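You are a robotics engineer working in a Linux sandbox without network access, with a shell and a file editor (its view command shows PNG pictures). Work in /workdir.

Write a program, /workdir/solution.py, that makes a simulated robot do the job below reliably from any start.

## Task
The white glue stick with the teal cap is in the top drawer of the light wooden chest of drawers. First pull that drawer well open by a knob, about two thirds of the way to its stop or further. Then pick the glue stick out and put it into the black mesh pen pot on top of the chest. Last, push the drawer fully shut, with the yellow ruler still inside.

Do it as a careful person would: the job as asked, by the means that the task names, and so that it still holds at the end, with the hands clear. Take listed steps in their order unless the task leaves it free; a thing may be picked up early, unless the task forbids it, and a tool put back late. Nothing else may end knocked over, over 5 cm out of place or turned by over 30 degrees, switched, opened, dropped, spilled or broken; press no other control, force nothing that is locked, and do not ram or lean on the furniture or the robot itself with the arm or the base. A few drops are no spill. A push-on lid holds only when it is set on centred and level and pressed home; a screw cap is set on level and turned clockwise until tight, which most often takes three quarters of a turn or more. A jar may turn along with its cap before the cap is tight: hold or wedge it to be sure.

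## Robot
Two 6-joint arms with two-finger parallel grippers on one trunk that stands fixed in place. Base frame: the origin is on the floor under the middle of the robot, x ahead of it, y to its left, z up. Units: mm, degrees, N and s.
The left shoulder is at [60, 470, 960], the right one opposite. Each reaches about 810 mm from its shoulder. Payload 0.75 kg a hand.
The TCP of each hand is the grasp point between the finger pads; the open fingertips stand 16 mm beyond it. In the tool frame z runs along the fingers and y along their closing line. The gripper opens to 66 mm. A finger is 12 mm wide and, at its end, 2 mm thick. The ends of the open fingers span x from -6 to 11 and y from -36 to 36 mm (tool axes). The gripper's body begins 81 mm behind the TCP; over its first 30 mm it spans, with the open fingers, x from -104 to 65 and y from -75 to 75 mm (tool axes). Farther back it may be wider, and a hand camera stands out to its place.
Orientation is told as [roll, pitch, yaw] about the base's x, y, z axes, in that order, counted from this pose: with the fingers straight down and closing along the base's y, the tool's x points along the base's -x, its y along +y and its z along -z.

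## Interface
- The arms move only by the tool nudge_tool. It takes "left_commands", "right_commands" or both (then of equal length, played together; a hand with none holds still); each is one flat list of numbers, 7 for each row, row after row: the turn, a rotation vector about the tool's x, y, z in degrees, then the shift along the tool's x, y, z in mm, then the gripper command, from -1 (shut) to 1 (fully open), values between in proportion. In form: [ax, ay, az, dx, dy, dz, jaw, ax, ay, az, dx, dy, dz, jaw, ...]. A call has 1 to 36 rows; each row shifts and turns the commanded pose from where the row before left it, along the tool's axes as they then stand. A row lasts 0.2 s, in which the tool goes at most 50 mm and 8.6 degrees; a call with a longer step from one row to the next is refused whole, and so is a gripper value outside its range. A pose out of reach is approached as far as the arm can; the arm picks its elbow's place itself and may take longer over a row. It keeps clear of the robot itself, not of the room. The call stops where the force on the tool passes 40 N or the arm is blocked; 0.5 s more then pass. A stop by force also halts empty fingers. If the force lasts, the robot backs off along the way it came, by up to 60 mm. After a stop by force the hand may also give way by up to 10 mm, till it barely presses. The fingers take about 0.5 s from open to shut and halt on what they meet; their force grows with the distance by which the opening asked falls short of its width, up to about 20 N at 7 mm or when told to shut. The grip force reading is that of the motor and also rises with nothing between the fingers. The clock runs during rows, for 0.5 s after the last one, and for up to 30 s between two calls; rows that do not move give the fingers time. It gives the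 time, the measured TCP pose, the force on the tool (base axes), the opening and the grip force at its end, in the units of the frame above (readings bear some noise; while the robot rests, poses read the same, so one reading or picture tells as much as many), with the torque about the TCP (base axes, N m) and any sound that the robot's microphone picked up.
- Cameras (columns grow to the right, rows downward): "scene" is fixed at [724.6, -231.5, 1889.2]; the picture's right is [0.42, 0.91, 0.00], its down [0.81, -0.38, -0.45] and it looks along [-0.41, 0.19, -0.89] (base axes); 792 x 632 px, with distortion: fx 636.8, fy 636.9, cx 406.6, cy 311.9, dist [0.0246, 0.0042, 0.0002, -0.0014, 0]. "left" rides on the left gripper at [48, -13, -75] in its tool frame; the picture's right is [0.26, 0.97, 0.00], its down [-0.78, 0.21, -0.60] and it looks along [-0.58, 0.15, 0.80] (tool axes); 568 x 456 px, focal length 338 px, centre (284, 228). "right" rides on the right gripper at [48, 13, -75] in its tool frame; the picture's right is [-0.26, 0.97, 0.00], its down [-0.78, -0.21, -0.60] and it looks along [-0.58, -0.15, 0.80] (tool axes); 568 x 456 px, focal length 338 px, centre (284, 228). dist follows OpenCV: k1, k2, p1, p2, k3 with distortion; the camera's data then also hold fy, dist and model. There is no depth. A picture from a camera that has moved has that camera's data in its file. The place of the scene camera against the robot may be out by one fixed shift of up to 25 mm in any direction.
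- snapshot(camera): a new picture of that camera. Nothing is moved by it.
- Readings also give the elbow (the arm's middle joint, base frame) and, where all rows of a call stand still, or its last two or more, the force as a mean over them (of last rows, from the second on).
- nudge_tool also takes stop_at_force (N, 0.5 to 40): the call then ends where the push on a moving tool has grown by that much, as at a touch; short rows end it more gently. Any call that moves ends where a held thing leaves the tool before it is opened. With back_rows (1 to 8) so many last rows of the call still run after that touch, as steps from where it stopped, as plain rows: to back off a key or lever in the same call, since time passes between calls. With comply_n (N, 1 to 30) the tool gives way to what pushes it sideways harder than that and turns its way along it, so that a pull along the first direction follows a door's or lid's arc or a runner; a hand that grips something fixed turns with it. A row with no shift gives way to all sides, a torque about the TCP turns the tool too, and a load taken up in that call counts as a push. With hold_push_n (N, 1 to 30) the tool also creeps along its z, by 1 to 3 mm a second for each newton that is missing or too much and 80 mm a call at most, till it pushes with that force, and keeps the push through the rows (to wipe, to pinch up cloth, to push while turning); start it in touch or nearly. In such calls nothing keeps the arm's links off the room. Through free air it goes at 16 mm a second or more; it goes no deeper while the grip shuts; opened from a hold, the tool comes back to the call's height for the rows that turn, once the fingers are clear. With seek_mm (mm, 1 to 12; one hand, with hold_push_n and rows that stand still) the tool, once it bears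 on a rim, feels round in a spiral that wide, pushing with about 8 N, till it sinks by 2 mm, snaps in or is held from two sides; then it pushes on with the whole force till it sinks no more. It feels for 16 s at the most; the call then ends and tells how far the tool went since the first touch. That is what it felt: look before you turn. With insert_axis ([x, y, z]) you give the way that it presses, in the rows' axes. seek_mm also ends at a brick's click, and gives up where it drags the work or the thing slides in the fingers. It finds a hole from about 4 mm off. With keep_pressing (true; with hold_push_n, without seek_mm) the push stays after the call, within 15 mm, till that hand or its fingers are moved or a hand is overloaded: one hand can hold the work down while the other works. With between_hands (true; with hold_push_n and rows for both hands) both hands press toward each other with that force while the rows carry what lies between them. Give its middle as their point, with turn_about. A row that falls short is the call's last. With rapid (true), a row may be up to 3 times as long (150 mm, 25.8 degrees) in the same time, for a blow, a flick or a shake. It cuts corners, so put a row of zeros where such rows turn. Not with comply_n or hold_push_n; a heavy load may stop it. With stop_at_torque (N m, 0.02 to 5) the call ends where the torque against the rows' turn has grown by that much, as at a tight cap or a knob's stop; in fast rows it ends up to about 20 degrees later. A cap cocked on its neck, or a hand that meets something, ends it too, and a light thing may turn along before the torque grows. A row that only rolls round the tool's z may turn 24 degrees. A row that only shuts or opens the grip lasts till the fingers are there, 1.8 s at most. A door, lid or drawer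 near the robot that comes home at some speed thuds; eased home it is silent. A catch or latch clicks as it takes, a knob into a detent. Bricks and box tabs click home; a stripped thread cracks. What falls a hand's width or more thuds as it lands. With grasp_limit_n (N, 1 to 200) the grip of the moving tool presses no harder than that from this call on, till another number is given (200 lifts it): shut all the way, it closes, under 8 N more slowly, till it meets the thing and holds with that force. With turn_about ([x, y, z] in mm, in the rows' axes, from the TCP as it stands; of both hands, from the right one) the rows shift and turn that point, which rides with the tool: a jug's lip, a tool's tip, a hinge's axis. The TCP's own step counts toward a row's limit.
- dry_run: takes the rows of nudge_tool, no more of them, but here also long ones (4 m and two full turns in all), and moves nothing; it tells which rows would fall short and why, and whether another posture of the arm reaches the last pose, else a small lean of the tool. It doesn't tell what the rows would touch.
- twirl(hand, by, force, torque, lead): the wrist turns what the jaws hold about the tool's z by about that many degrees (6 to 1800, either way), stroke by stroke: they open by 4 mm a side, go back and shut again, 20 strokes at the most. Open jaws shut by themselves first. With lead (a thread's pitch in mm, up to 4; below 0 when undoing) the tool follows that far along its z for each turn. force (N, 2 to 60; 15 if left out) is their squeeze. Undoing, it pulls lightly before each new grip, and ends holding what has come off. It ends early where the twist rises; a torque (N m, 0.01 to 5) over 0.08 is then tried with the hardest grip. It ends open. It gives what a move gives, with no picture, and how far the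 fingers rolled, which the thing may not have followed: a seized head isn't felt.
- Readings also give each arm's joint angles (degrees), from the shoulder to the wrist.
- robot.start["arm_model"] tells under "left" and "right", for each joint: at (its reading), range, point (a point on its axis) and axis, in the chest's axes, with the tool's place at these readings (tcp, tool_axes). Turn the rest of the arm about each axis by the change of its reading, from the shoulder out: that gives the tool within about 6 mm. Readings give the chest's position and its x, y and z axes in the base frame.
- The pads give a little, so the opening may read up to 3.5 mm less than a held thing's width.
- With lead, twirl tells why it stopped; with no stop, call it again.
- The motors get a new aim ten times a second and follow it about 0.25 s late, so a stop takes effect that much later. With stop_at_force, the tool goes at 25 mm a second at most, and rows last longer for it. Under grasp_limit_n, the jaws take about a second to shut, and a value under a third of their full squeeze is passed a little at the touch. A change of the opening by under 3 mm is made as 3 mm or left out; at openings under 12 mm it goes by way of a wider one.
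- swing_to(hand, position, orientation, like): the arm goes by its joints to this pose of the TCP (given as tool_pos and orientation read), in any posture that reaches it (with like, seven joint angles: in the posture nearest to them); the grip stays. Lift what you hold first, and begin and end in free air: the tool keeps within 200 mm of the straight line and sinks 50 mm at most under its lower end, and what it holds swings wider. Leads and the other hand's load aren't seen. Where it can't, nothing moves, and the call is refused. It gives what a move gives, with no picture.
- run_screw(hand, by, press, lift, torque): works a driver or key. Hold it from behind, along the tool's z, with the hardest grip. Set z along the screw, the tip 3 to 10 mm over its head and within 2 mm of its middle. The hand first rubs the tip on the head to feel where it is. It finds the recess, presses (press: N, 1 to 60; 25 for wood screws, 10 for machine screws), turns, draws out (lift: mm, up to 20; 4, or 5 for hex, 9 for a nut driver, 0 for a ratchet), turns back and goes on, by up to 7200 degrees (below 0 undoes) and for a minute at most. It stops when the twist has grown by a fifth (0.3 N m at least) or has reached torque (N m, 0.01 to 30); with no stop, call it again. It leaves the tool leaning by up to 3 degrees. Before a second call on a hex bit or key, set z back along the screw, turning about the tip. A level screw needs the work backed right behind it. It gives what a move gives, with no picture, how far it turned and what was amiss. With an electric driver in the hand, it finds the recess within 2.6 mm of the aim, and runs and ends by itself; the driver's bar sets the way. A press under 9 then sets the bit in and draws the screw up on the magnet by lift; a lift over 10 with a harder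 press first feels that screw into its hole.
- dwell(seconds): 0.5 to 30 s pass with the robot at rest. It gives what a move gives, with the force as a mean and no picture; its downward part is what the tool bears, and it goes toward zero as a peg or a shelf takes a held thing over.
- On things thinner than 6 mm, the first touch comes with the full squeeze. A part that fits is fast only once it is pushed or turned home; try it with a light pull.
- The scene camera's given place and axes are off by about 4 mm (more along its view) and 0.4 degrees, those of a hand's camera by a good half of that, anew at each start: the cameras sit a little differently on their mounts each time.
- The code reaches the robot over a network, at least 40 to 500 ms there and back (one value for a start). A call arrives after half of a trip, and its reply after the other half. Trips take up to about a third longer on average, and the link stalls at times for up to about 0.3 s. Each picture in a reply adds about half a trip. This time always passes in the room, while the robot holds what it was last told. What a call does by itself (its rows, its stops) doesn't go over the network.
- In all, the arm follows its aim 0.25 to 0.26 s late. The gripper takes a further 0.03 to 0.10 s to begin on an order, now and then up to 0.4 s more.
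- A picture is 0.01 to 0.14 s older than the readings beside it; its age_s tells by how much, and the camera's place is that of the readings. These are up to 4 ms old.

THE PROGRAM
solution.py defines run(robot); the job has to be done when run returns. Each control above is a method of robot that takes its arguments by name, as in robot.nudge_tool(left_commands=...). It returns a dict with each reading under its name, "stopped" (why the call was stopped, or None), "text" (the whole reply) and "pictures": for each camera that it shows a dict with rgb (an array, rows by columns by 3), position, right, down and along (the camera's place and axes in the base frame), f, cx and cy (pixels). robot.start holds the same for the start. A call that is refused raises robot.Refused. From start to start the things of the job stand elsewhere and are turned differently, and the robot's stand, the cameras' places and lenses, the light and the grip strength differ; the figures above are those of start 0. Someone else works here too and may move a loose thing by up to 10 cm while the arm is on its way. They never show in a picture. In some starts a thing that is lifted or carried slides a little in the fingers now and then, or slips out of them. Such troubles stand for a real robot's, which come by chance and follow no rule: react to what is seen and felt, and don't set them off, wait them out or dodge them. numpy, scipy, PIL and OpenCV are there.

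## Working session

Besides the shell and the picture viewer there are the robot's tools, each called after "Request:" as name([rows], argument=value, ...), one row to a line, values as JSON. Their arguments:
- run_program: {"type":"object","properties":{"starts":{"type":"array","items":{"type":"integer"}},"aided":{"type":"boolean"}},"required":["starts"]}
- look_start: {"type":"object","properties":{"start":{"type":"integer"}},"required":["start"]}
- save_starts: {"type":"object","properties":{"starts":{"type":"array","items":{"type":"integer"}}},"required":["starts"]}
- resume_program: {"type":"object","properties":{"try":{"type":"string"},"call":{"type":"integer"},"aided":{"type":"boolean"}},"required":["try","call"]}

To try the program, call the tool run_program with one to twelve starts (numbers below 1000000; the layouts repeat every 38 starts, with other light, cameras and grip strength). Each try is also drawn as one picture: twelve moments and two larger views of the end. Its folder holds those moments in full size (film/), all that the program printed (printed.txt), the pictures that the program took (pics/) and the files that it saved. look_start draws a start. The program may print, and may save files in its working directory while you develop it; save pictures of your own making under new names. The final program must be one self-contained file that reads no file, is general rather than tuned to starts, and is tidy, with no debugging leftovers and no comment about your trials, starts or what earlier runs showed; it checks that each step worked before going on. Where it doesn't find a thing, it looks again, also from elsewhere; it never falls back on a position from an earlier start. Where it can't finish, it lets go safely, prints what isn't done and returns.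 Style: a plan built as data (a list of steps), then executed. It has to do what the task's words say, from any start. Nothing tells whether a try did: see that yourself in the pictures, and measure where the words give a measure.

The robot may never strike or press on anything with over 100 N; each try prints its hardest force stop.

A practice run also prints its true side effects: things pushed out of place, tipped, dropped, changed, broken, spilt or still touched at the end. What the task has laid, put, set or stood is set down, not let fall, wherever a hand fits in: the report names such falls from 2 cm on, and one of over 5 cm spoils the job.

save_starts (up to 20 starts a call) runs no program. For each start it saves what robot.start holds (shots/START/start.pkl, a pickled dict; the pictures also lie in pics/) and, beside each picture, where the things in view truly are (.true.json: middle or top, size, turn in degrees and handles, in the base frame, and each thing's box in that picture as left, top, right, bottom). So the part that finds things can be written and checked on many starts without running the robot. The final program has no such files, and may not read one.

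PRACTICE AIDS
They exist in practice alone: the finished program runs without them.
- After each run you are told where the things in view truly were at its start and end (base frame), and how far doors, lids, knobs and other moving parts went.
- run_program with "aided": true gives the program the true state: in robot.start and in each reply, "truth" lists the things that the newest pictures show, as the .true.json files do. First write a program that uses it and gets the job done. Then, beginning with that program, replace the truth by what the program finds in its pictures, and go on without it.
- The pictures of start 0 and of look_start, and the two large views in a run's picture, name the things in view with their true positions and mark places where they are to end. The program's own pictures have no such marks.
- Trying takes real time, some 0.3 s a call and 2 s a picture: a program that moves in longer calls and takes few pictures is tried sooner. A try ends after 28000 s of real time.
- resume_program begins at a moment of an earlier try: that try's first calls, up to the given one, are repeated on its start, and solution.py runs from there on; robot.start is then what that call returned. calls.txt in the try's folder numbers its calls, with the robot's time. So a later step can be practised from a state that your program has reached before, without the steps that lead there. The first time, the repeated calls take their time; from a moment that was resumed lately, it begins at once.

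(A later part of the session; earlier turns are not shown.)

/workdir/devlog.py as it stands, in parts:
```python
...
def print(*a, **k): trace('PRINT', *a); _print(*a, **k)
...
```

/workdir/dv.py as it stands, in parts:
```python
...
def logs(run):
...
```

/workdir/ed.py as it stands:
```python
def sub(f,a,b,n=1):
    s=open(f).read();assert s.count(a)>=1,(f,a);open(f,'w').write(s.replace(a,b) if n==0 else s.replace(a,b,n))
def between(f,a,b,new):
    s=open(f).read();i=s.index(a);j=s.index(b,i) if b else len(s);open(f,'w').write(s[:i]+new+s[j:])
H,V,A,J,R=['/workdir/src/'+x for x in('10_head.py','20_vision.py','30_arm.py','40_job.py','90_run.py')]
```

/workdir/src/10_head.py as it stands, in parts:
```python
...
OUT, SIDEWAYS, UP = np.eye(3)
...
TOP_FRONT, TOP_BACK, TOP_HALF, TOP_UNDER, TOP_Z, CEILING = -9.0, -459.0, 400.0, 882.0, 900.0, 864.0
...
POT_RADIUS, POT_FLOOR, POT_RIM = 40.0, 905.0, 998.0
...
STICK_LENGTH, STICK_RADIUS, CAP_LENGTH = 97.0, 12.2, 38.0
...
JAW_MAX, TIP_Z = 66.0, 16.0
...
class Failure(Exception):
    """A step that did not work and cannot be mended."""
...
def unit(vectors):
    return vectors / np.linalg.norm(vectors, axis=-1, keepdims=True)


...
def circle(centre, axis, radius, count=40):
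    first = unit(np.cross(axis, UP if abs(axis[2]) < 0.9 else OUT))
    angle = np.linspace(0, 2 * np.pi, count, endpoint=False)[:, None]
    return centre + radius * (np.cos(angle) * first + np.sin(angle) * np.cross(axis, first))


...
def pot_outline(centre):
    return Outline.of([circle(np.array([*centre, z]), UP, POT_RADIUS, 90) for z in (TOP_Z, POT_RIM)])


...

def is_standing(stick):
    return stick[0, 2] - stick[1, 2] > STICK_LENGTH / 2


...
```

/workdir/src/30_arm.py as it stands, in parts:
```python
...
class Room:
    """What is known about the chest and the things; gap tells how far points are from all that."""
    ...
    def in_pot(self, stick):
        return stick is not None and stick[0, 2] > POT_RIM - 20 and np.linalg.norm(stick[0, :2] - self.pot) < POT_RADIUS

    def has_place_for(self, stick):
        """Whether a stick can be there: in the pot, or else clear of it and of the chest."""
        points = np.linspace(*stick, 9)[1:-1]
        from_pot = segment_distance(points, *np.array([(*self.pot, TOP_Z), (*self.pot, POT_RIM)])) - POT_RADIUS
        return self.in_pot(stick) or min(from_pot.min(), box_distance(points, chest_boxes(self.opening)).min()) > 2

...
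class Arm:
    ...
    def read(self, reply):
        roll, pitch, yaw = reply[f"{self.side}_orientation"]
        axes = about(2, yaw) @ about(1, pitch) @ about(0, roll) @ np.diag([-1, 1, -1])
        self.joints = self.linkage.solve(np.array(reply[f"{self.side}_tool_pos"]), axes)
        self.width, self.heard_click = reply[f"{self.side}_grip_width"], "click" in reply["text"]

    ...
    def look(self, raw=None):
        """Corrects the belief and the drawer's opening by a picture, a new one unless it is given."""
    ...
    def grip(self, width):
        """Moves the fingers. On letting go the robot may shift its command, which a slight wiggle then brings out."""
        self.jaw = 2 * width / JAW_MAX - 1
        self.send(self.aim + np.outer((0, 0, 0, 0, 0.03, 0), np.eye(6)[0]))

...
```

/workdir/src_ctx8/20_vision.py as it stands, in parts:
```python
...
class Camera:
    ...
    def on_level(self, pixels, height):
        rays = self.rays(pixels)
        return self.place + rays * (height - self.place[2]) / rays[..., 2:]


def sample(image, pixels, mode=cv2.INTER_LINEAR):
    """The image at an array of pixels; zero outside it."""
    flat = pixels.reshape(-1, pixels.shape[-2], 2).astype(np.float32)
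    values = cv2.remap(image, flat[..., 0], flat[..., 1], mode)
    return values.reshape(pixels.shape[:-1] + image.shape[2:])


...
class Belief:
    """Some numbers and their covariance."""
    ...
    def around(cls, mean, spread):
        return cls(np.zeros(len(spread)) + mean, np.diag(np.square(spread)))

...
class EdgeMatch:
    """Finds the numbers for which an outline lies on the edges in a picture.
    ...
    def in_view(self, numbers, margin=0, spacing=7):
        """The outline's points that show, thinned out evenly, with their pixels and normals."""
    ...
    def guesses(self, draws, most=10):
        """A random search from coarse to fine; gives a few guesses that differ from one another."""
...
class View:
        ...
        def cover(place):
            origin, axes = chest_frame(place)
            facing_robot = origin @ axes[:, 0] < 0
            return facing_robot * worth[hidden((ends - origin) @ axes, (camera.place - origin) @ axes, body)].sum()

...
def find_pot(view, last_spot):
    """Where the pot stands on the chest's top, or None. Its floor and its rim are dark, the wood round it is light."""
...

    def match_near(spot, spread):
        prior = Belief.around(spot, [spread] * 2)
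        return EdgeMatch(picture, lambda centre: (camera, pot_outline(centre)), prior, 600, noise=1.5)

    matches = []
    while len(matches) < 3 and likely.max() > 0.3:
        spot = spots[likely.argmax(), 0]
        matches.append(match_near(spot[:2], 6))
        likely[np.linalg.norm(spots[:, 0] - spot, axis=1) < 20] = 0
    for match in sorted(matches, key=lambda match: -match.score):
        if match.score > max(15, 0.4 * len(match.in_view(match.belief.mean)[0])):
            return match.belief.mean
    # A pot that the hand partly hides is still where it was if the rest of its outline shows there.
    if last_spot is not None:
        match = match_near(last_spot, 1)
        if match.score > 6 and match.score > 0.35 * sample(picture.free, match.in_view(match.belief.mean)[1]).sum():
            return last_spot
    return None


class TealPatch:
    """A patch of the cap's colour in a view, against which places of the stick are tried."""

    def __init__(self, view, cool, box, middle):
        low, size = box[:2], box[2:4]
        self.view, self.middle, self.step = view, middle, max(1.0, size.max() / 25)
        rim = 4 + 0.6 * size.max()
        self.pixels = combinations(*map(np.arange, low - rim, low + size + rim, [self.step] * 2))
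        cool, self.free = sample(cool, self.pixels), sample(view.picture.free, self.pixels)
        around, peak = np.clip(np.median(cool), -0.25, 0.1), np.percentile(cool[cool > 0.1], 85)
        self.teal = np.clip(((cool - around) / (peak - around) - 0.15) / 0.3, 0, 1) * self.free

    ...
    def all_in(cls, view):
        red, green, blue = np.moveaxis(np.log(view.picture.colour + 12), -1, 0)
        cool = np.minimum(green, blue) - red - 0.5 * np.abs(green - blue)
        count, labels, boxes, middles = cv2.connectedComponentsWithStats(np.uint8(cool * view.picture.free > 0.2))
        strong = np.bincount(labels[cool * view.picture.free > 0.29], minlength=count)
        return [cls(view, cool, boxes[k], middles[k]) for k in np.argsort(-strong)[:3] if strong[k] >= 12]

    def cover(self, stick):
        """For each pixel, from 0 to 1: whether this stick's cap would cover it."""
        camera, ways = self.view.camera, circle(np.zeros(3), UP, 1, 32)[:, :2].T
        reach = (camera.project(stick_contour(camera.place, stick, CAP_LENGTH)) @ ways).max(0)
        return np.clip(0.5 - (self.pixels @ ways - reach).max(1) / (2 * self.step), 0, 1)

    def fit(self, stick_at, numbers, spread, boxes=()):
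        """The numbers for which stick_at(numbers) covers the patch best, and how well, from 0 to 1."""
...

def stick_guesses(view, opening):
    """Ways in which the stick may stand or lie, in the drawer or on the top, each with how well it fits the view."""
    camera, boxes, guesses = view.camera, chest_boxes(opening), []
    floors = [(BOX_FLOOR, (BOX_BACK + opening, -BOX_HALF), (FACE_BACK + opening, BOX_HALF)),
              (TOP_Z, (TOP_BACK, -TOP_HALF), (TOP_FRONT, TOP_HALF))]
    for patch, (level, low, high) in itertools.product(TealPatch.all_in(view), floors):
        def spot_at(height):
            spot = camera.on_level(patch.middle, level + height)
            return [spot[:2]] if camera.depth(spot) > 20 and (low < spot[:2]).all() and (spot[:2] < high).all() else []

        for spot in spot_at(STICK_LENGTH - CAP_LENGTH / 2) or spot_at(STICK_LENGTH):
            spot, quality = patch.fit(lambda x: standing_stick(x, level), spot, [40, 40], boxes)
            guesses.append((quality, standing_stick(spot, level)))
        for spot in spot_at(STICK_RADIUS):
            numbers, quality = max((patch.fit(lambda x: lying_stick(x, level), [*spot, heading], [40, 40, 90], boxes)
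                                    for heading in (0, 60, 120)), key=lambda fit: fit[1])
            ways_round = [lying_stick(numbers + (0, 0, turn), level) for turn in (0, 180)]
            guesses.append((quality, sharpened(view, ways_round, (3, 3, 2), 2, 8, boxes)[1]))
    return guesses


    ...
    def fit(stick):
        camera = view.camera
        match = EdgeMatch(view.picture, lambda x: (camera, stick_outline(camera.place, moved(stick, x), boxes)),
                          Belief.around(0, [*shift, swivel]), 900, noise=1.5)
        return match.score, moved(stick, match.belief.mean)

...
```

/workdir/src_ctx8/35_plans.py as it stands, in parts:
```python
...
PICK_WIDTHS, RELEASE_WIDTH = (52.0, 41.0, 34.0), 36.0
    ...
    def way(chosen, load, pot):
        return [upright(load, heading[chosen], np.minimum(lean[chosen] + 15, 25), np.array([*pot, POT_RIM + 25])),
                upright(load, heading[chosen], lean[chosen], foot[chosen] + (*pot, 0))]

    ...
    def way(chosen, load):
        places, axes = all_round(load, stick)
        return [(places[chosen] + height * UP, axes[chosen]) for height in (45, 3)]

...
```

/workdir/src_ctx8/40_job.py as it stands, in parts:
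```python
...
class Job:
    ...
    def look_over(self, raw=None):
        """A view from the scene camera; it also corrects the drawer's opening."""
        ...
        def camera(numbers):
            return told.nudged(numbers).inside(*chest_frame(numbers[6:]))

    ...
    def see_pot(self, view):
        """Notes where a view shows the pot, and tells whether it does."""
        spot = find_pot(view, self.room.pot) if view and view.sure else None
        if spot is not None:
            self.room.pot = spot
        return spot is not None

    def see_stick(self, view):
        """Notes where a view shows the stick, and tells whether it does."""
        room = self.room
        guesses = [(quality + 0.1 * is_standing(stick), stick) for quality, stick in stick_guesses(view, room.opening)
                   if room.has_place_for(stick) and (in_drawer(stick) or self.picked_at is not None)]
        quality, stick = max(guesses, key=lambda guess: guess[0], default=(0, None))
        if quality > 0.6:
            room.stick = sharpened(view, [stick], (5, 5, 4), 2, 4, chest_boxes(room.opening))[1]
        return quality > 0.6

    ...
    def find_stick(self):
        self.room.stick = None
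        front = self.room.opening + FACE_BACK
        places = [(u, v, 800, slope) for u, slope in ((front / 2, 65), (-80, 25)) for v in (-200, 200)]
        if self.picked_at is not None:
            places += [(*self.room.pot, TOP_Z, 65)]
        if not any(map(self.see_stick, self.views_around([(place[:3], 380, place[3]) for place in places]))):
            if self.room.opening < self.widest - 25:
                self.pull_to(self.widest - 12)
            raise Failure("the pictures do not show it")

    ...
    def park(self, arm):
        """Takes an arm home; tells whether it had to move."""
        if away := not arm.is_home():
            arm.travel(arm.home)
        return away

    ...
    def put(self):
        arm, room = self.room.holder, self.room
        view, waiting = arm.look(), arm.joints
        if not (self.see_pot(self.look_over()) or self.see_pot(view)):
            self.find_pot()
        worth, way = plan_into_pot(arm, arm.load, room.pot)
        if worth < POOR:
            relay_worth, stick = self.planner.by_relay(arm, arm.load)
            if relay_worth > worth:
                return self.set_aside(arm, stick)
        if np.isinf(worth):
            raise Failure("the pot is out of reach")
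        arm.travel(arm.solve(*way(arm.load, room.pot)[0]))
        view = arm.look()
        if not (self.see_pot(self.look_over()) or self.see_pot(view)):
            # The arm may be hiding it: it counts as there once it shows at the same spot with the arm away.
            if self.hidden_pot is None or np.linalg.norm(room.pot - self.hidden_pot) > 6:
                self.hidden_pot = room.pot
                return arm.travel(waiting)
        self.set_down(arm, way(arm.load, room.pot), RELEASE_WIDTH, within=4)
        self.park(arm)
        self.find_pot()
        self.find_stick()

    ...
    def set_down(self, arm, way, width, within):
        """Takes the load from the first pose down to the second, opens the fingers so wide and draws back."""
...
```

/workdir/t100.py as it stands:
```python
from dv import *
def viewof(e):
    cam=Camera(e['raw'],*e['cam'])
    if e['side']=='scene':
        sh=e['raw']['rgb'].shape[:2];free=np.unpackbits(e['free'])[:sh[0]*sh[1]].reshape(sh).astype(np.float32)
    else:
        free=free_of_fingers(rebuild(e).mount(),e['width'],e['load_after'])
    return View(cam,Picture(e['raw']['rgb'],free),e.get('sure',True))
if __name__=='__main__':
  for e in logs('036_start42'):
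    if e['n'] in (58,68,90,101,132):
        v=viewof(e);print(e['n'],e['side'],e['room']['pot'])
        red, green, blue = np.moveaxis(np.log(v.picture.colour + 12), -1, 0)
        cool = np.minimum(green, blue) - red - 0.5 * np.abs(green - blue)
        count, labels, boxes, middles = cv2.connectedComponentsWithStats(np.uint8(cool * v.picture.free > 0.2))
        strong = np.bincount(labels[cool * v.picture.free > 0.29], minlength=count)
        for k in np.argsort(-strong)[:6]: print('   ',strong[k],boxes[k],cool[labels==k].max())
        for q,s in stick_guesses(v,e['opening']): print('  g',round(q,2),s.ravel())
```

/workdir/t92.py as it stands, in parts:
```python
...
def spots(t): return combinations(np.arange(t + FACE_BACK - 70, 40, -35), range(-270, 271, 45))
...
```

```bash
cd /workdir; python3 - <<'E'
from ed import *
between(V,'    def match_near(spot, spread):','class TealPatch','''    def match_near(spot, spread):
        """The match, and how many points of its outline are in the picture and not covered."""
        prior = Belief.around(spot, [spread] * 2)
        match = EdgeMatch(picture, lambda centre: (camera, pot_outline(centre)), prior, 600, noise=1.5)
        pixels = match.in_view(match.belief.mean)[1]
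        return match, sample(picture.free, pixels).sum() if len(pixels) else 0

    matches = [] if last_spot is None else [match_near(last_spot, 10)]
    while len(matches) < 4 and likely.max() > 0.3:
        spot = spots[likely.argmax(), 0]
        matches.append(match_near(spot[:2], 6))
        likely[np.linalg.norm(spots[:, 0] - spot, axis=1) < 20] = 0
    for match, shown in sorted(matches, key=lambda found: -found[0].score):
        if match.score > max(15, 0.4 * shown):
            return match.belief.mean
    # A pot that is mostly hidden is still where it was if the rest of its outline shows there.
    if last_spot is not None:
        match, shown = match_near(last_spot, 1)
        if match.score > max(6, 0.35 * shown):
            return last_spot
    return None


''')
sub(V,'''def stick_guesses(view, opening):
    """Ways in which the stick may stand or lie, in the drawer or on the top, each with how well it fits the view."""
''','''def stick_guesses(view, opening, pot):
    """Ways in which the stick may stand, lie or lean in the pot, each with how well it fits the view."""
''')
sub(V,'''    for patch, (level, low, high) in itertools.product(TealPatch.all_in(view), floors):
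''','''    patches = TealPatch.all_in(view)
    for patch in patches:
        spot = camera.on_level(patch.middle, POT_RIM - 10)[:2]
        for foot in circle(np.array([*pot, POT_FLOOR]), UP, 20, 6) if np.linalg.norm(spot - pot) < POT_RADIUS else []:
            cap, quality = patch.fit(lambda x: leaning_stick(x, foot), spot, [40, 40])
            guesses.append((quality, leaning_stick(cap, foot)))
    for patch, (level, low, high) in itertools.product(patches, floors):
''')
sub(H,'''def is_standing(''','''def leaning_stick(spot, foot):
    """A stick that leans from its foot toward a spot in the mouth of the pot."""
    return foot + np.outer((STICK_LENGTH, 0), unit((*spot, POT_RIM) - foot))


def is_standing(''')
sub(J,'''        guesses = [(quality + 0.1 * is_standing(stick), stick) for quality, stick in stick_guesses(view, room.opening)
                   if''','''        guesses = [(quality + 0.1 * is_standing(stick), stick)
                   for quality, stick in stick_guesses(view, room.opening, room.pot)
                   if''')
E
cat > t104.py <<'E'
from t100 import *
old={};exec(''.join(open(f).read()+'\n\n' for f in sorted(glob.glob('/workdir/src_ctx8/[1-8]*.py'))),old)
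for run in sys.argv[1:]:
    run=run.split('/')[-1];L=logs(run);held=False
    for e in L:
        if e['room']['pot'] is None: continue
        held|=bool(e['room']['holder'])
        if not held: continue
        v=viewof(e);pot=e['room']['pot']
        if not v.sure: continue
        a,b=old['find_pot'](v,pot),find_pot(v,pot)
        f=lambda x:'-' if x is None else 'same' if x is pot else str((x-pot).round(0))
        o=f'{run} {e["n"]} {e["side"]} pot {f(a)} -> {f(b)}'
        if not e['room']['holder'] and e['side']=='scene':
            room=Room();room.pot=pot if b is None else b;room.opening=e['opening']
            G=sorted([(round(q,2),room.in_pot(s)) for q,s in stick_guesses(v,e['opening'],room.pot) if room.has_place_for(s)],reverse=True)
            o+=f' stick {[(float(q),int(i)) for q,i in G[:2]+G[-1:]]}'
        elif f(a)==f(b)=='-' or a is not None and b is not None and np.abs(a-b).max()<1: continue
        print(o,flush=True)
E
OMP_NUM_THREADS=1 python3 t104.py runs/036_*
```

```text
036_start38 73 scene pot [-0.  0.] -> [-0.  0.] stick [(0.91, 1), (0.86, 1), (0.0, 0)]
036_start38 74 scene pot [0. 0.] -> [-0. -0.] stick [(0.92, 1), (0.87, 1), (0.0, 0)]
036_start38 118 scene pot [0. 1.] -> [0. 1.] stick [(0.91, 1), (0.86, 1), (0.0, 0)]
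036_start39 90 scene pot [-0. -0.] -> [-0. -0.] stick [(0.91, 1), (0.84, 1), (0.0, 0)]
036_start39 91 scene pot [0. 0.] -> [0. 0.] stick [(0.91, 1), (0.84, 1), (0.0, 0)]
036_start39 137 scene pot [-0.  0.] -> [-0.  0.] stick [(0.91, 1), (0.84, 1), (0.0, 0)]
036_start40 69 scene pot [-0. -0.] -> [-0. -0.] stick [(0.9, 1), (0.89, 1), (0.0, 0)]
036_start40 70 scene pot [-0. -0.] -> [-0.  0.] stick [(0.9, 1), (0.89, 1), (0.0, 0)]
036_start40 93 scene pot [ 1. -1.] -> [ 1. -1.] stick [(0.89, 1), (0.88, 1), (0.0, 0)]
036_start41 93 scene pot [ 0. -0.] -> [ 0. -0.] stick []
036_start41 95 scene pot [-0.  0.] -> [ 0. -0.] stick [(0.8, 0), (0.61, 0), (0.61, 0)]
036_start41 96 scene pot [ 0. -0.] -> [ 0. -0.] stick [(0.8, 0), (0.61, 0), (0.61, 0)]
036_start41 123 scene pot [-0. -1.] -> [-0. -1.] stick [(0.92, 1), (0.88, 1), (0.0, 0)]
036_start41 124 scene pot [0. 0.] -> [0. 0.] stick [(0.92, 1), (0.88, 1), (0.0, 0)]
036_start41 171 scene pot [0. 1.] -> [0. 1.] stick [(0.92, 1), (0.88, 1), (0.67, 1)]
036_start42 57 scene pot [-1. -0.] -> [-1. -0.] stick [(0.4, 1), (0.4, 1), (0.32, 1)]
036_start42 58 scene pot [ 0. -0.] -> [ 0. -0.] stick [(0.46, 1), (0.44, 1), (0.37, 1)]
036_start42 68 left pot same -> [0. 2.]
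036_start42 90 scene pot [-0. -0.] -> [ 0. -0.] stick [(0.46, 1), (0.45, 1), (0.37, 1)]
036_start42 93 scene pot [-0. -0.] -> [-0. -0.] stick [(0.4, 1), (0.39, 1), (0.32, 1)]
036_start42 132 scene pot [ 0. -0.] -> [ 0. -0.] stick [(0.41, 1), (0.4, 1), (0.0, 0)]
036_start43 90 left pot same -> [ 1. -0.]
036_start43 91 scene pot same -> [-2. -0.]
036_start43 97 scene pot [ 0. -0.] -> [ 0. -0.] stick [(0.82, 1), (0.81, 1), (0.72, 1)]
036_start43 98 scene pot [-0.  1.] -> [0. 0.] stick [(0.82, 1), (0.81, 1), (0.72, 1)]
036_start43 124 scene pot [ 0. -0.] -> [ 0. -0.] stick [(0.81, 1), (0.81, 1), (0.0, 0)]
036_start44 44 left pot - -> [-13. -13.]
036_start44 73 scene pot - -> - stick []
036_start44 104 scene pot - -> - stick []
036_start44 106 scene pot - -> - stick []
036_start44 115 scene pot - -> - stick []
036_start44 117 scene pot - -> - stick []
036_start44 126 scene pot - -> - stick []
036_start44 128 scene pot - -> - stick []
036_start44 137 scene pot - -> - stick []
036_start44 139 scene pot - -> - stick []
036_start44 148 scene pot - -> - stick []
036_start44 150 scene pot - -> - stick []
036_start44 159 scene pot - -> - stick []
036_start44 161 scene pot - -> - stick []
036_start44 170 scene pot - -> - stick []
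036_start44 172 scene pot - -> - stick []
036_start45 60 scene pot [-0. -0.] -> [-0. -0.] stick [(0.85, 1), (0.84, 1), (0.72, 1)]
036_start45 61 scene pot [0. 0.] -> [0. 0.] stick [(0.84, 1), (0.82, 1), (0.72, 1)]
036_start45 89 scene pot [1. 0.] -> [1. 0.] stick [(0.85, 1), (0.84, 1), (0.0, 0)]
036_start46 60 scene pot [ 2. -3.] -> [ 3. -2.] stick [(0.77, 1), (0.76, 1), (0.64, 1)]
036_start46 61 scene pot [0. 0.] -> [0. 0.] stick [(0.77, 1), (0.75, 1), (0.64, 1)]
036_start46 111 scene pot [1. 0.] -> [1. 0.] stick [(0.76, 1), (0.75, 1), (0.0, 0)]
036_start47 61 scene pot [ 2. -1.] -> [ 2. -1.] stick [(0.9, 1), (0.85, 1), (0.0, 0)]
036_start47 62 scene pot [ 0. -0.] -> [ 0. -0.] stick [(0.9, 1), (0.85, 1), (0.0, 0)]
036_start47 91 scene pot [ 1. -3.] -> [ 1. -3.] stick [(0.9, 1), (0.85, 1), (0.0, 0)]
036_start48 50 scene pot [-0. -0.] -> [-0. -0.] stick []
036_start48 52 scene pot [-0. -0.] -> [-0. -0.] stick [(0.8, 0), (0.59, 0), (0.59, 0)]
036_start48 53 scene pot [-0. -0.] -> [-0. -0.] stick [(0.8, 0), (0.59, 0), (0.59, 0)]
036_start48 79 scene pot [ 1. -0.] -> [ 1. -0.] stick [(0.9, 1), (0.87, 1), (0.0, 0)]
036_start48 80 scene pot [-0.  0.] -> [-0.  0.] stick [(0.9, 1), (0.87, 1), (0.0, 0)]
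036_start48 108 scene pot [0. 0.] -> [-0.  0.] stick [(0.9, 1), (0.87, 1), (0.0, 0)]
036_start49 100 scene pot [ 0. -0.] -> [ 0. -0.] stick [(0.89, 1), (0.85, 1), (0.0, 0)]
036_start49 101 scene pot [ 0. -0.] -> [ 0. -0.] stick [(0.9, 1), (0.84, 1), (0.0, 0)]
036_start49 148 scene pot [ 1. -1.] -> [ 1. -1.] stick [(0.89, 1), (0.85, 1), (0.0, 0)]
```

```bash
cd /workdir; cat > t105.py <<'E'
from t100 import *
ims=[]
for spec in sys.argv[1:]:
  run,n=spec.split(':')
  for e in logs(run):
    if e['n']==int(n):
        v=viewof(e);p=TealPatch.all_in(v)[0];w=len(np.unique(p.pixels[:,0]))
        col=sample(v.picture.colour,p.pixels);red,green,blue=np.log(col+12).T;cool=np.minimum(green, blue) - red - 0.5 * np.abs(green - blue)
        print(spec,np.percentile(cool,[5,25,50,75,95]).round(2).tolist())
        q,s=max(stick_guesses(v,e['opening'],e['room']['pot']),key=lambda g:g[0])
        f=lambda x:cv2.resize(np.clip(x,0,255).astype(np.uint8).reshape(w,-1,3).transpose(1,0,2),(300,300),interpolation=0)
        g=lambda x:f(np.repeat(x[:,None]*255,3,1))
        ims.append(np.hstack([f(col[:,::-1]*1.5),g(cool+.3),g(p.teal),g(p.cover(s))]))
cv2.imwrite('v/a.png',np.vstack(ims))
E
OMP_NUM_THREADS=1 python3 t105.py 036_start42:58 036_start46:61 036_start43:98
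```

```text
036_start42:58 [-0.46, -0.39, -0.22, 0.04, 0.48]
036_start46:61 [-0.74, -0.69, -0.64, -0.25, 0.24]
036_start43:98 [-0.62, -0.55, -0.2, -0.09, 0.36]
```

View /workdir/v/a.png

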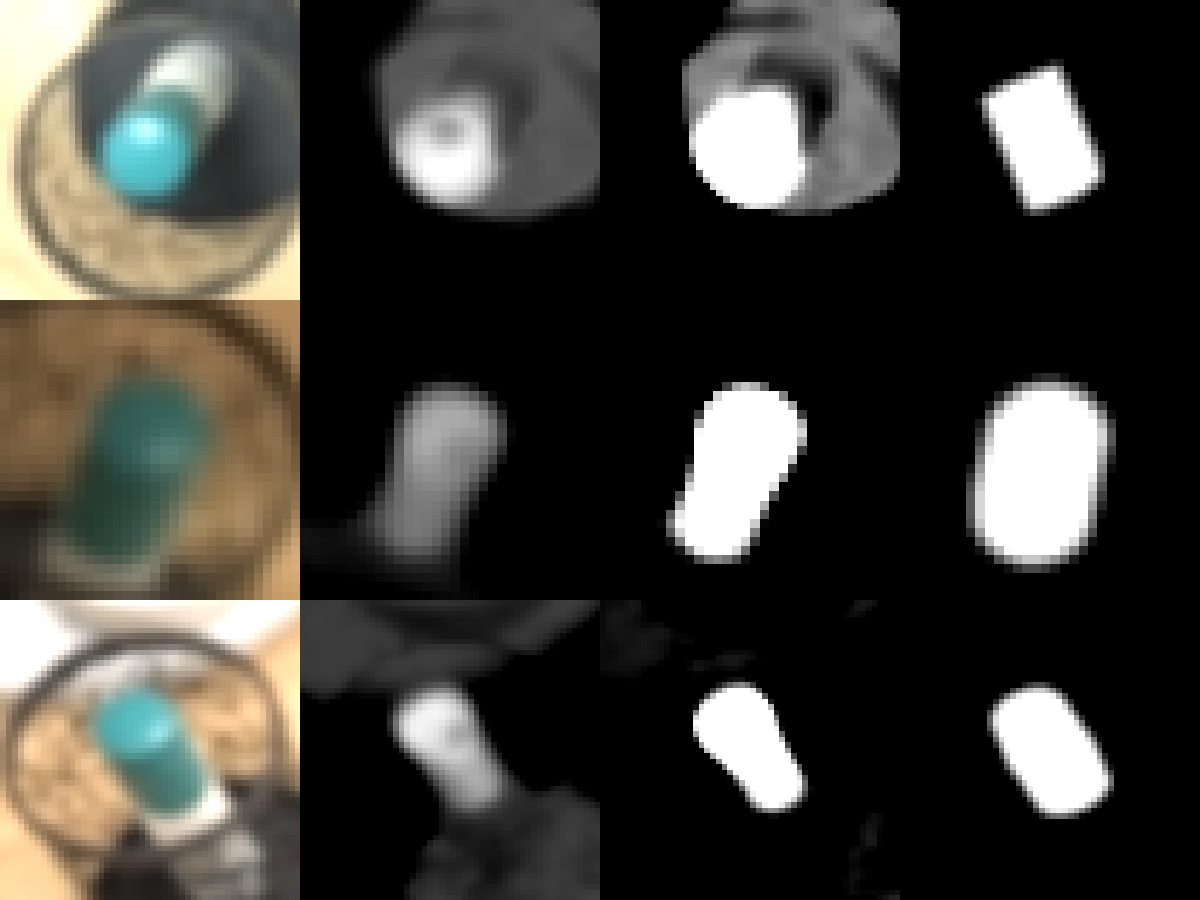

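```bash
cd /workdir; python3 - <<'E'
from ed import *
sub(V,'''        cool, self.free = sample(cool, self.pixels), sample(view.picture.free, self.pixels)
        around, peak = np.clip(np.median(cool), -0.25, 0.1), np.percentile(cool[cool > 0.1], 85)
''','''        grey, cool = np.percentile(cool, 75), sample(cool, self.pixels)
        around, peak = np.clip(np.median(cool), grey - 0.12, 0.1), np.percentile(cool[cool > 0.1], 85)
        self.free = sample(view.picture.free, self.pixels)
''')
E
cat > t106.py <<'E'
from t100 import *
old={};exec(''.join(open(f).read()+'\n\n' for f in sorted(glob.glob('/workdir/src_ctx8/[1-8]*.py'))),old)
for run in sys.argv[1:]:
    run=run.split('/')[-1];L=logs(run);o=run
    for e in L:
        if e['room']['pot'] is None or e['room']['holder']: continue
        v=viewof(e);pot=e['room']['pot']
        room=Room();room.pot=pot;room.opening=e['opening']
        best=lambda G:max([(q+.1*is_standing(s),s) for q,s in G if room.has_place_for(s)],key=lambda g:g[0],default=(0,None))
        a,b=best(old['stick_guesses'](v,e['opening'])),best(stick_guesses(v,e['opening'],pot))
        if max(a[0],b[0])>.3:
            d=np.abs(a[1][0]-b[1][0]).max() if a[0] and b[0] else 0
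            o+=f' {e["n"]}{e["side"][0]}{"P" if room.in_pot(b[1]) else ""}:{a[0]*100:.0f}>{b[0]*100:.0f}'+(f'(d{d:.0f})' if d>3 else '')
    print(o,flush=True)
E
OMP_NUM_THREADS=1 python3 t106.py runs/036_start{38,39,40,41,42,43} > o1.txt & OMP_NUM_THREADS=1 python3 t106.py runs/036_start{45,46,47,48,49} runs/035_start25 > o2.txt; wait; cat o1.txt o2.txt
```

```text
036_start38 44s:95>95 46s:97>97 50l:91>91 53l:98>98 55l:98>98 57l:96>96 73sP:101>101 74sP:102>102 78lP:55>57(d5) 118sP:101>101
036_start39 52l:94>94 57l:98>98 60l:97>97 62l:102>102 64l:85>85 66l:74>74 68l:82>82 69l:82>82 72l:80>80 90sP:101>101 91sP:101>101 137sP:101>101
036_start40 32l:46>78(d4) 40l:104>104 46r:104>104 49r:99>99 51r:96>96 53r:94>94 69sP:99>100(d5) 70sP:99>100(d5) 93sP:98>99(d5)
036_start41 46s:90>90 49s:90>90 69s:94>94 71s:93>93 74r:83>83 77r:95>95 79r:101>101 81r:101>101 95s:90>90 96s:90>90 99l:96>96 102l:96>96 104l:95>95 106l:89>89 123sP:102>102 124sP:102>102 128rP:46>46 145rP:82>83(d5) 171sP:102>102
036_start42 27s:102>102 30s:102>102 33l:96>96 36l:98>98 38l:95>95 41l:93>93 57sP:47>93(d4) 58sP:52>94(d4) 90sP:52>95(d4) 93sP:47>94(d4) 101lP:81>98(d5) 132sP:47>95(d4)
036_start43 69s:91>91 72s:93>93 75l:96>96 78l:91>91 80l:85>85 82l:91>91 97sP:92>90(d5) 98sP:92>90(d5) 102lP:53>55(d3) 124sP:91>90(d5)
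036_start45 30s:103>103 33s:103>103 36l:94>94 39l:98>98 41l:97>97 43l:98>98 60sP:95>95 61sP:94>94 89sP:95>95
036_start46 25s:81>81 28s:83>83 32l:95>95 35l:106>106 37l:102>104 39l:80>80 60sP:83>90 61sP:83>90(d4) 65rP:78>79 82rP:89>93(d6) 111sP:80>90(d4)
036_start47 27s:99>99 30s:99>99 34l:94>94 37l:99>99 39l:99>99 41l:96>96 61sP:100>100 62sP:100>100 91sP:100>100
036_start48 31s:92>92 34s:91>91 37l:92>92 40l:94>94 42l:96>96 44l:94>94 52s:90>90 53s:90>90 56l:93>93 59l:95>95 61l:96>96 63l:95>95 79sP:97>100(d4) 80sP:97>100(d4) 108sP:97>100(d4)
036_start49 70s:103>103 73s:104>104 77l:92>92 80l:100>100 82l:99>99 84l:96>96 100sP:99>99 101sP:100>100 148sP:99>99
035_start25 47s:102>102 49s:103>103 52l:93>93 56l:101>101 58l:100>100 60l:98>98 75s:87>87 78s:93>93 81l:83>83 84s:85>85 87l:90>90 90l:87>87 92l:88>88 98l:89>89 119sP:98>100(d4) 120sP:98>100(d5) 147sP:97>100(d5)
```

```bash
cd /workdir; python3 - <<'E'
from ed import *
sub(J,'''            places += [(*self.room.pot, TOP_Z, 65)]
''','''            places.insert(0, (*self.room.pot, POT_RIM, 65))
''')
sub(J,'''        view = arm.look()
        if not (self.see_pot(self.look_over()) or self.see_pot(view)):
            # The arm may''','''        view, planned = arm.look(), room.pot
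        if not (self.see_pot(self.look_over()) or self.see_pot(view)):
            # The arm may''')
sub(J,'''        self.set_down(arm, way(arm.load, room.pot), RELEASE_WIDTH, within=4)
        self.park(arm)
''','''        if np.linalg.norm(room.pot - planned) > 15:
            raise Failure("the pot has been moved")
        self.set_down(arm, way(arm.load, room.pot), RELEASE_WIDTH, within=4)
        self.park(arm)
        arm.grip(JAW_MAX)
''')
E
./build.sh dev; cat build.sh; cat sm.sh
```

```text
1867 lines
#!/bin/bash
# build.sh [dev]
cd /workdir
python3 - "$1" <<'PY'
import glob,sys
s='\n\n\n'.join(open(f).read().strip('\n') for f in sorted(glob.glob('src/*.py')))+'\n'
if sys.argv[1]=='dev': s+='\n\n'+open('devlog.py').read()
open('solution.py','w').write(s);compile(s,'solution.py','exec');print(len(s.splitlines()),'lines')
PY
#!/bin/bash
# summary of traces
for r in "$@"; do echo "== $r"; grep -E "^(< (choose|plan_stroke|free_spots_)|> (take|set_down|set_aside|recover|give)|PRINT|   STOPPED|   SOUND|     load|     pot)" runs/$r/trace.txt | sed -E 's/stopped in row [0-9]+ //; s/\(the readings.*//; s/\(array//; s/np\.(float|int)64//g' | cut -c1-${W:-170}; done
```

Request:
run_program(starts=[44,42,50,51,52,53,54,55,56,57,58,59])

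```text
start 44: the program ran to its end; ended at 228 s after 92 calls; force stops 1, the hardest at 40 N; side effects: none; picture: runs/037_start44/film.png
truly, at the start (base frame, mm): top chest drawer middle [853.0, 217.0, 767.0], slid to 0.0 (shut 0.0, open 343.0); pen pot middle [576.0, 325.0, 949.0], turned -67.0 degrees
truly, at the end (base frame, mm): top chest drawer middle [853.0, 217.0, 767.0], slid to -0.0 (shut 0.0, open 343.0); glue stick middle [580.0, 325.0, 952.0], turned 31.0 degrees; pen pot middle [576.0, 325.0, 949.0], turned -66.0 degrees; desk fan vanes middle [736.0, 411.0, 1165.0], turned to 0.0 degrees (shut 0.0, open 180.0)
truly, parts that move: top chest drawer slides from 0 (shut) to 343 (open) mm: 0 at the start, 0 to 276.3 on the way, -0 at the end; desk fan speed dial turns from 0 (shut) to 120 (open) degrees: 0 at the start, 0 to 0 on the way, 0 at the end; dial turns from 0 (shut) to 355 (open) degrees: 0 at the start, 0 to 0 on the way, 0 at the end; second chest drawer slides from 0 (shut) to 343 (open) mm: 0 at the start, 0 to 0 on the way, 0 at the end; desk fan vanes turns from 0 (shut) to 180 (open) degrees: 0 at the start, 0 to 0 on the way, 0 at the end
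put the glue stick into the pen pot: things have shifted, and the way down is no longer free
Done.

start 42: the program ran to its end; ended at 224 s after 90 calls; force stops 0; side effects: none; picture: runs/037_start42/film.png
truly, at the start (base frame, mm): top chest drawer middle [853.0, 217.0, 767.0], slid to 0.0 (shut 0.0, open 343.0); pen pot middle [710.0, 235.0, 949.0], turned 105.0 degrees
truly, at the end (base frame, mm): top chest drawer middle [853.0, 217.0, 767.0], slid to -0.0 (shut 0.0, open 343.0); glue stick middle [717.0, 231.0, 952.0], turned -171.0 degrees; pen pot middle [710.0, 235.0, 949.0], turned 105.0 degrees; desk fan vanes middle [736.0, 411.0, 1165.0], turned to 0.0 degrees (shut 0.0, open 180.0)
truly, parts that move: top chest drawer slides from 0 (shut) to 343 (open) mm: 0 at the start, 0 to 273.5 on the way, -0 at the end; desk fan speed dial turns from 0 (shut) to 120 (open) degrees: 0 at the start, 0 to 0 on the way, 0 at the end; dial turns from 0 (shut) to 355 (open) degrees: 0 at the start, 0 to 0 on the way, 0 at the end; desk fan vanes turns from 0 (shut) to 180 (open) degrees: 0 at the start, 0 to 0 on the way, 0 at the end; second chest drawer slides from 0 (shut) to 343 (open) mm: 0 at the start, 0 to 0 on the way, 0 at the end
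Done.

start 50: the program ran to its end; ended at 245 s after 101 calls; force stops 2, the hardest at 40 N; side effects: none; picture: runs/037_start50/film.png
truly, at the start (base frame, mm): top chest drawer middle [818.0, 181.0, 767.0], slid to 0.0 (shut 0.0, open 343.0); pen pot middle [685.0, 151.0, 949.0], turned 85.0 degrees; desk fan vanes middle [701.0, 376.0, 1165.0], turned to 0.0 degrees (shut 0.0, open 180.0); desk fan speed dial middle [681.0, 355.0, 947.0], turned to 0.0 degrees (shut 0.0, open 120.0)
truly, at the end (base frame, mm): top chest drawer middle [818.0, 181.0, 767.0], slid to -0.0 (shut 0.0, open 343.0); glue stick middle [673.0, 151.0, 954.0], turned 102.0 degrees; pen pot middle [685.0, 151.0, 949.0], turned 85.0 degrees; desk fan vanes middle [701.0, 376.0, 1165.0], turned to 0.0 degrees (shut 0.0, open 180.0); desk fan speed dial middle [681.0, 355.0, 947.0], turned to 0.0 degrees (shut 0.0, open 120.0)
truly, parts that move: top chest drawer slides from 0 (shut) to 343 (open) mm: 0 at the start, 0 to 264.3 on the way, -0 at the end; desk fan vanes turns from 0 (shut) to 180 (open) degrees: 0 at the start, 0 to 0 on the way, 0 at the end; desk fan speed dial turns from 0 (shut) to 120 (open) degrees: 0 at the start, 0 to 0 on the way, 0 at the end; dial turns from 0 (shut) to 355 (open) degrees: 0 at the start, 0 to 0 on the way, 0 at the end; second chest drawer slides from 0 (shut) to 343 (open) mm: 0 at the start, 0 to 0 on the way, 0 at the end
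Done.

start 51: the program ran to its end; ended at 209 s after 85 calls; force stops 2, the hardest at 40 N; side effects: none; picture: runs/037_start51/film.png
truly, at the start (base frame, mm): top chest drawer middle [818.0, 181.0, 767.0], slid to 0.0 (shut 0.0, open 343.0); pen pot middle [644.0, 228.0, 949.0], turned 113.0 degrees; desk fan vanes middle [701.0, 376.0, 1165.0], turned to 0.0 degrees (shut 0.0, open 180.0)
truly, at the end (base frame, mm): top chest drawer middle [818.0, 181.0, 767.0], slid to -0.0 (shut 0.0, open 343.0); glue stick middle [651.0, 229.0, 952.0], turned -40.0 degrees; pen pot middle [644.0, 228.0, 949.0], turned 113.0 degrees; desk fan vanes middle [701.0, 376.0, 1165.0], turned to 0.0 degrees (shut 0.0, open 180.0)
truly, parts that move: top chest drawer slides from 0 (shut) to 343 (open) mm: 0 at the start, 0 to 277.3 on the way, -0 at the end; desk fan vanes turns from 0 (shut) to 180 (open) degrees: 0 at the start, 0 to 0 on the way, 0 at the end; desk fan speed dial turns from 0 (shut) to 120 (open) degrees: 0 at the start, 0 to 0 on the way, 0 at the end; dial turns from 0 (shut) to 355 (open) degrees: 0 at the start, 0 to 0 on the way, 0 at the end; second chest drawer slides from 0 (shut) to 343 (open) mm: 0 at the start, 0 to 0 on the way, 0 at the end
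Done.

start 52: the program ran to its end; ended at 215 s after 88 calls; force stops 1, the hardest at 40 N; side effects: none; picture: runs/037_start52/film.png
truly, at the start (base frame, mm): top chest drawer middle [853.0, 146.0, 767.0], slid to 0.0 (shut 0.0, open 343.0); pen pot middle [595.0, 262.0, 949.0], turned 151.0 degrees
truly, at the end (base frame, mm): top chest drawer middle [853.0, 146.0, 767.0], slid to -0.0 (shut 0.0, open 343.0); glue stick middle [595.0, 260.0, 952.0], turned 123.0 degrees; pen pot middle [595.0, 262.0, 949.0], turned 151.0 degrees
truly, parts that move: top chest drawer slides from 0 (shut) to 343 (open) mm: 0 at the start, 0 to 277.5 on the way, -0 at the end; desk fan speed dial turns from 0 (shut) to 120 (open) degrees: 0 at the start, 0 to 0 on the way, 0 at the end; desk fan vanes turns from 0 (shut) to 180 (open) degrees: 0 at the start, 0 to 0 on the way, 0 at the end; dial turns from 0 (shut) to 355 (open) degrees: 0 at the start, 0 to 0 on the way, 0 at the end; second chest drawer slides from 0 (shut) to 343 (open) mm: 0 at the start, 0 to 0 on the way, 0 at the end
Done.

start 53: the program ran to its end; ended at 405 s after 168 calls; force stops 3, the hardest at 40 N; side effects: none; picture: runs/037_start53/film.png
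truly, at the start (base frame, mm): top chest drawer middle [888.0, 181.0, 767.0], slid to 0.0 (shut 0.0, open 343.0); pen pot middle [725.0, 194.0, 949.0], turned -152.0 degrees
truly, at the end (base frame, mm): top chest drawer middle [884.0, 177.0, 767.0], slid to 5.5 (shut 0.0, open 343.0); glue stick middle [738.0, 193.0, 952.0], turned 36.0 degrees; pen pot middle [725.0, 194.0, 949.0], turned -152.0 degrees
truly, parts that move: top chest drawer slides from 0 (shut) to 343 (open) mm: 0 at the start, 0 to 343 on the way, 5.5 at the end; desk fan speed dial turns from 0 (shut) to 120 (open) degrees: 0 at the start, 0 to 0 on the way, 0 at the end; desk fan vanes turns from 0 (shut) to 180 (open) degrees: 0 at the start, 0 to 0 on the way, 0 at the end; dial turns from 0 (shut) to 355 (open) degrees: 0 at the start, 0 to 0 on the way, 0 at the end; second chest drawer slides from 0 (shut) to 343 (open) mm: 0 at the start, 0 to 0 on the way, 0 at the end
Done.

start 54: the program ran to its end; ended at 314 s after 135 calls; force stops 3, the hardest at 40 N; side effects: none; picture: runs/037_start54/film.png
truly, at the start (base frame, mm): top chest drawer middle [782.0, 146.0, 767.0], slid to 0.0 (shut 0.0, open 343.0); pen pot middle [556.0, 226.0, 949.0], turned 78.0 degrees; desk fan vanes middle [666.0, 340.0, 1165.0], turned to 0.0 degrees (shut 0.0, open 180.0); desk fan speed dial middle [645.0, 320.0, 947.0], turned to 0.0 degrees (shut 0.0, open 120.0)
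truly, at the end (base frame, mm): top chest drawer middle [782.0, 146.0, 767.0], slid to -0.0 (shut 0.0, open 343.0); glue stick middle [554.0, 230.0, 952.0], turned 3.0 degrees; pen pot middle [556.0, 226.0, 949.0], turned 78.0 degrees; desk fan vanes middle [666.0, 340.0, 1165.0], turned to 0.0 degrees (shut 0.0, open 180.0); desk fan speed dial middle [645.0, 320.0, 947.0], turned to 0.0 degrees (shut 0.0, open 120.0); desk fan middle [695.0, 370.0, 1099.0], turned -45.0 degrees
truly, parts that move: top chest drawer slides from 0 (shut) to 343 (open) mm: 0 at the start, 0 to 277.4 on the way, -0 at the end; desk fan vanes turns from 0 (shut) to 180 (open) degrees: 0 at the start, 0 to 0 on the way, 0 at the end; desk fan speed dial turns from 0 (shut) to 120 (open) degrees: 0 at the start, 0 to 0 on the way, 0 at the end; dial turns from 0 (shut) to 355 (open) degrees: 0 at the start, 0 to 0 on the way, 0 at the end; second chest drawer slides from 0 (shut) to 343 (open) mm: 0 at the start, 0 to 0 on the way, 0 at the end
Done.

start 55: the program ran to its end; ended at 305 s after 131 calls; force stops 3, the hardest at 40 N; side effects: none; picture: runs/037_start55/film.png
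truly, at the start (base frame, mm): top chest drawer middle [853.0, 75.0, 767.0], slid to 0.0 (shut 0.0, open 343.0); pen pot middle [628.0, 147.0, 949.0], turned 148.0 degrees
truly, at the end (base frame, mm): top chest drawer middle [853.0, 75.0, 767.0], slid to -0.0 (shut 0.0, open 343.0); glue stick middle [628.0, 147.0, 952.0], turned -165.0 degrees; pen pot middle [628.0, 147.0, 949.0], turned 148.0 degrees
truly, parts that move: top chest drawer slides from 0 (shut) to 343 (open) mm: 0 at the start, 0 to 274.2 on the way, -0 at the end; desk fan speed dial turns from 0 (shut) to 120 (open) degrees: 0 at the start, 0 to 0 on the way, 0 at the end; desk fan vanes turns from 0 (shut) to 180 (open) degrees: 0 at the start, 0 to 0 on the way, 0 at the end; dial turns from 0 (shut) to 355 (open) degrees: 0 at the start, 0 to 0 on the way, 0 at the end; second chest drawer slides from 0 (shut) to 343 (open) mm: 0 at the start, 0 to 0 on the way, 0 at the end
Done.

start 56: the program ran to its end; ended at 237 s after 88 calls; force stops 1, the hardest at 40 N; side effects: none; picture: runs/037_start56/film.png
truly, at the start (base frame, mm): top chest drawer middle [888.0, 181.0, 767.0], slid to 0.0 (shut 0.0, open 343.0); pen pot middle [658.0, 252.0, 949.0], turned -123.0 degrees
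truly, at the end (base frame, mm): top chest drawer middle [888.0, 181.0, 767.0], slid to -0.0 (shut 0.0, open 343.0); glue stick middle [651.0, 255.0, 954.0], turned 95.0 degrees; pen pot middle [658.0, 252.0, 949.0], turned -123.0 degrees
truly, parts that move: top chest drawer slides from 0 (shut) to 343 (open) mm: 0 at the start, 0 to 272.8 on the way, -0 at the end; desk fan speed dial turns from 0 (shut) to 120 (open) degrees: 0 at the start, 0 to 0 on the way, 0 at the end; desk fan vanes turns from 0 (shut) to 180 (open) degrees: 0 at the start, 0 to 0 on the way, 0 at the end; dial turns from 0 (shut) to 355 (open) degrees: 0 at the start, 0 to 0 on the way, 0 at the end; second chest drawer slides from 0 (shut) to 343 (open) mm: 0 at the start, 0 to 0 on the way, 0 at the end
Done.

start 57: the program ran to its end; ended at 369 s after 122 calls; force stops 1, the hardest at 40 N; side effects: none; picture: runs/037_start57/film.png
truly, at the start (base frame, mm): top chest drawer middle [853.0, 146.0, 767.0], slid to 0.0 (shut 0.0, open 343.0); pen pot middle [653.0, 177.0, 949.0], turned -158.0 degrees
truly, at the end (base frame, mm): top chest drawer middle [610.0, -97.0, 767.0], slid to 343.0 (shut 0.0, open 343.0); glue stick middle [370.0, 73.0, 743.0], turned 103.0 degrees; pen pot middle [653.0, 177.0, 949.0], turned -158.0 degrees
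truly, parts that move: top chest drawer slides from 0 (shut) to 343 (open) mm: 0 at the start, 0 to 343 on the way, 343 at the end; desk fan speed dial turns from 0 (shut) to 120 (open) degrees: 0 at the start, 0 to 0 on the way, 0 at the end; desk fan vanes turns from 0 (shut) to 180 (open) degrees: 0 at the start, 0 to 0 on the way, 0 at the end; dial turns from 0 (shut) to 355 (open) degrees: 0 at the start, 0 to 0 on the way, 0 at the end; second chest drawer slides from 0 (shut) to 343 (open) mm: 0 at the start, 0 to 0 on the way, 0 at the end
pick the glue stick out: it slipped out of the fingers
pick the glue stick out: it is no longer where it was
pick the glue stick out: it is no longer where it was
pick the glue stick out: there is no room for the hand round it
pick the glue stick out: there is no room for the hand round it
pick the glue stick out: there is no room for the hand round it
pick the glue stick out: there is no room for the hand round it
pick the glue stick out: it is no longer where it was
Not done: pick the glue stick out; put the glue stick into the pen pot; push the drawer fully shut; take the hands clear

start 58: the program ran to its end; ended at 214 s after 89 calls; force stops 0; side effects: none; picture: runs/037_start58/film.png
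truly, at the start (base frame, mm): top chest drawer middle [924.0, 146.0, 767.0], slid to 0.0 (shut 0.0, open 343.0); pen pot middle [661.0, 281.0, 949.0], turned -86.0 degrees
truly, at the end (base frame, mm): top chest drawer middle [924.0, 146.0, 767.0], slid to -0.0 (shut 0.0, open 343.0); glue stick middle [665.0, 279.0, 952.0], turned 36.0 degrees; pen pot middle [661.0, 281.0, 949.0], turned -86.0 degrees
truly, parts that move: top chest drawer slides from 0 (shut) to 343 (open) mm: 0 at the start, 0 to 274.5 on the way, -0 at the end; desk fan speed dial turns from 0 (shut) to 120 (open) degrees: 0 at the start, 0 to 0 on the way, 0 at the end; dial turns from 0 (shut) to 355 (open) degrees: 0 at the start, 0 to 0 on the way, 0 at the end; second chest drawer slides from 0 (shut) to 343 (open) mm: 0 at the start, 0 to 0 on the way, 0 at the end; desk fan vanes turns from 0 (shut) to 180 (open) degrees: 0 at the start, 0 to 0 on the way, 0 at the end
Done.

start 59: the program ran to its end; ended at 234 s after 97 calls; force stops 3, the hardest at 40 N; side effects: none; picture: runs/037_start59/film.png
truly, at the start (base frame, mm): top chest drawer middle [711.0, 75.0, 767.0], slid to 0.0 (shut 0.0, open 343.0); pen pot middle [588.0, 41.0, 949.0], turned -156.0 degrees; desk fan vanes middle [595.0, 270.0, 1165.0], turned to 0.0 degrees (shut 0.0, open 180.0); desk fan speed dial middle [575.0, 249.0, 947.0], turned to 0.0 degrees (shut 0.0, open 120.0); desk fan middle [624.0, 299.0, 1099.0], turned -45.0 degrees
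truly, at the end (base frame, mm): top chest drawer middle [711.0, 75.0, 767.0], slid to -0.0 (shut 0.0, open 343.0); glue stick middle [592.0, 39.0, 952.0], turned -103.0 degrees; pen pot middle [588.0, 41.0, 949.0], turned -156.0 degrees; desk fan vanes middle [595.0, 270.0, 1165.0], turned to 0.0 degrees (shut 0.0, open 180.0); desk fan speed dial middle [575.0, 249.0, 947.0], turned to 0.0 degrees (shut 0.0, open 120.0); desk fan middle [624.0, 299.0, 1099.0], turned -45.0 degrees
truly, parts that move: top chest drawer slides from 0 (shut) to 343 (open) mm: 0 at the start, 0 to 227.5 on the way, -0 at the end; desk fan vanes turns from 0 (shut) to 180 (open) degrees: 0 at the start, 0 to 0 on the way, 0 at the end; desk fan speed dial turns from 0 (shut) to 120 (open) degrees: 0 at the start, 0 to 0 on the way, 0 at the end; dial turns from 0 (shut) to 355 (open) degrees: 0 at the start, 0 to 0 on the way, 0 at the end; second chest drawer slides from 0 (shut) to 343 (open) mm: 0 at the start, 0 to 0 on the way, 0 at the end
Done.
```

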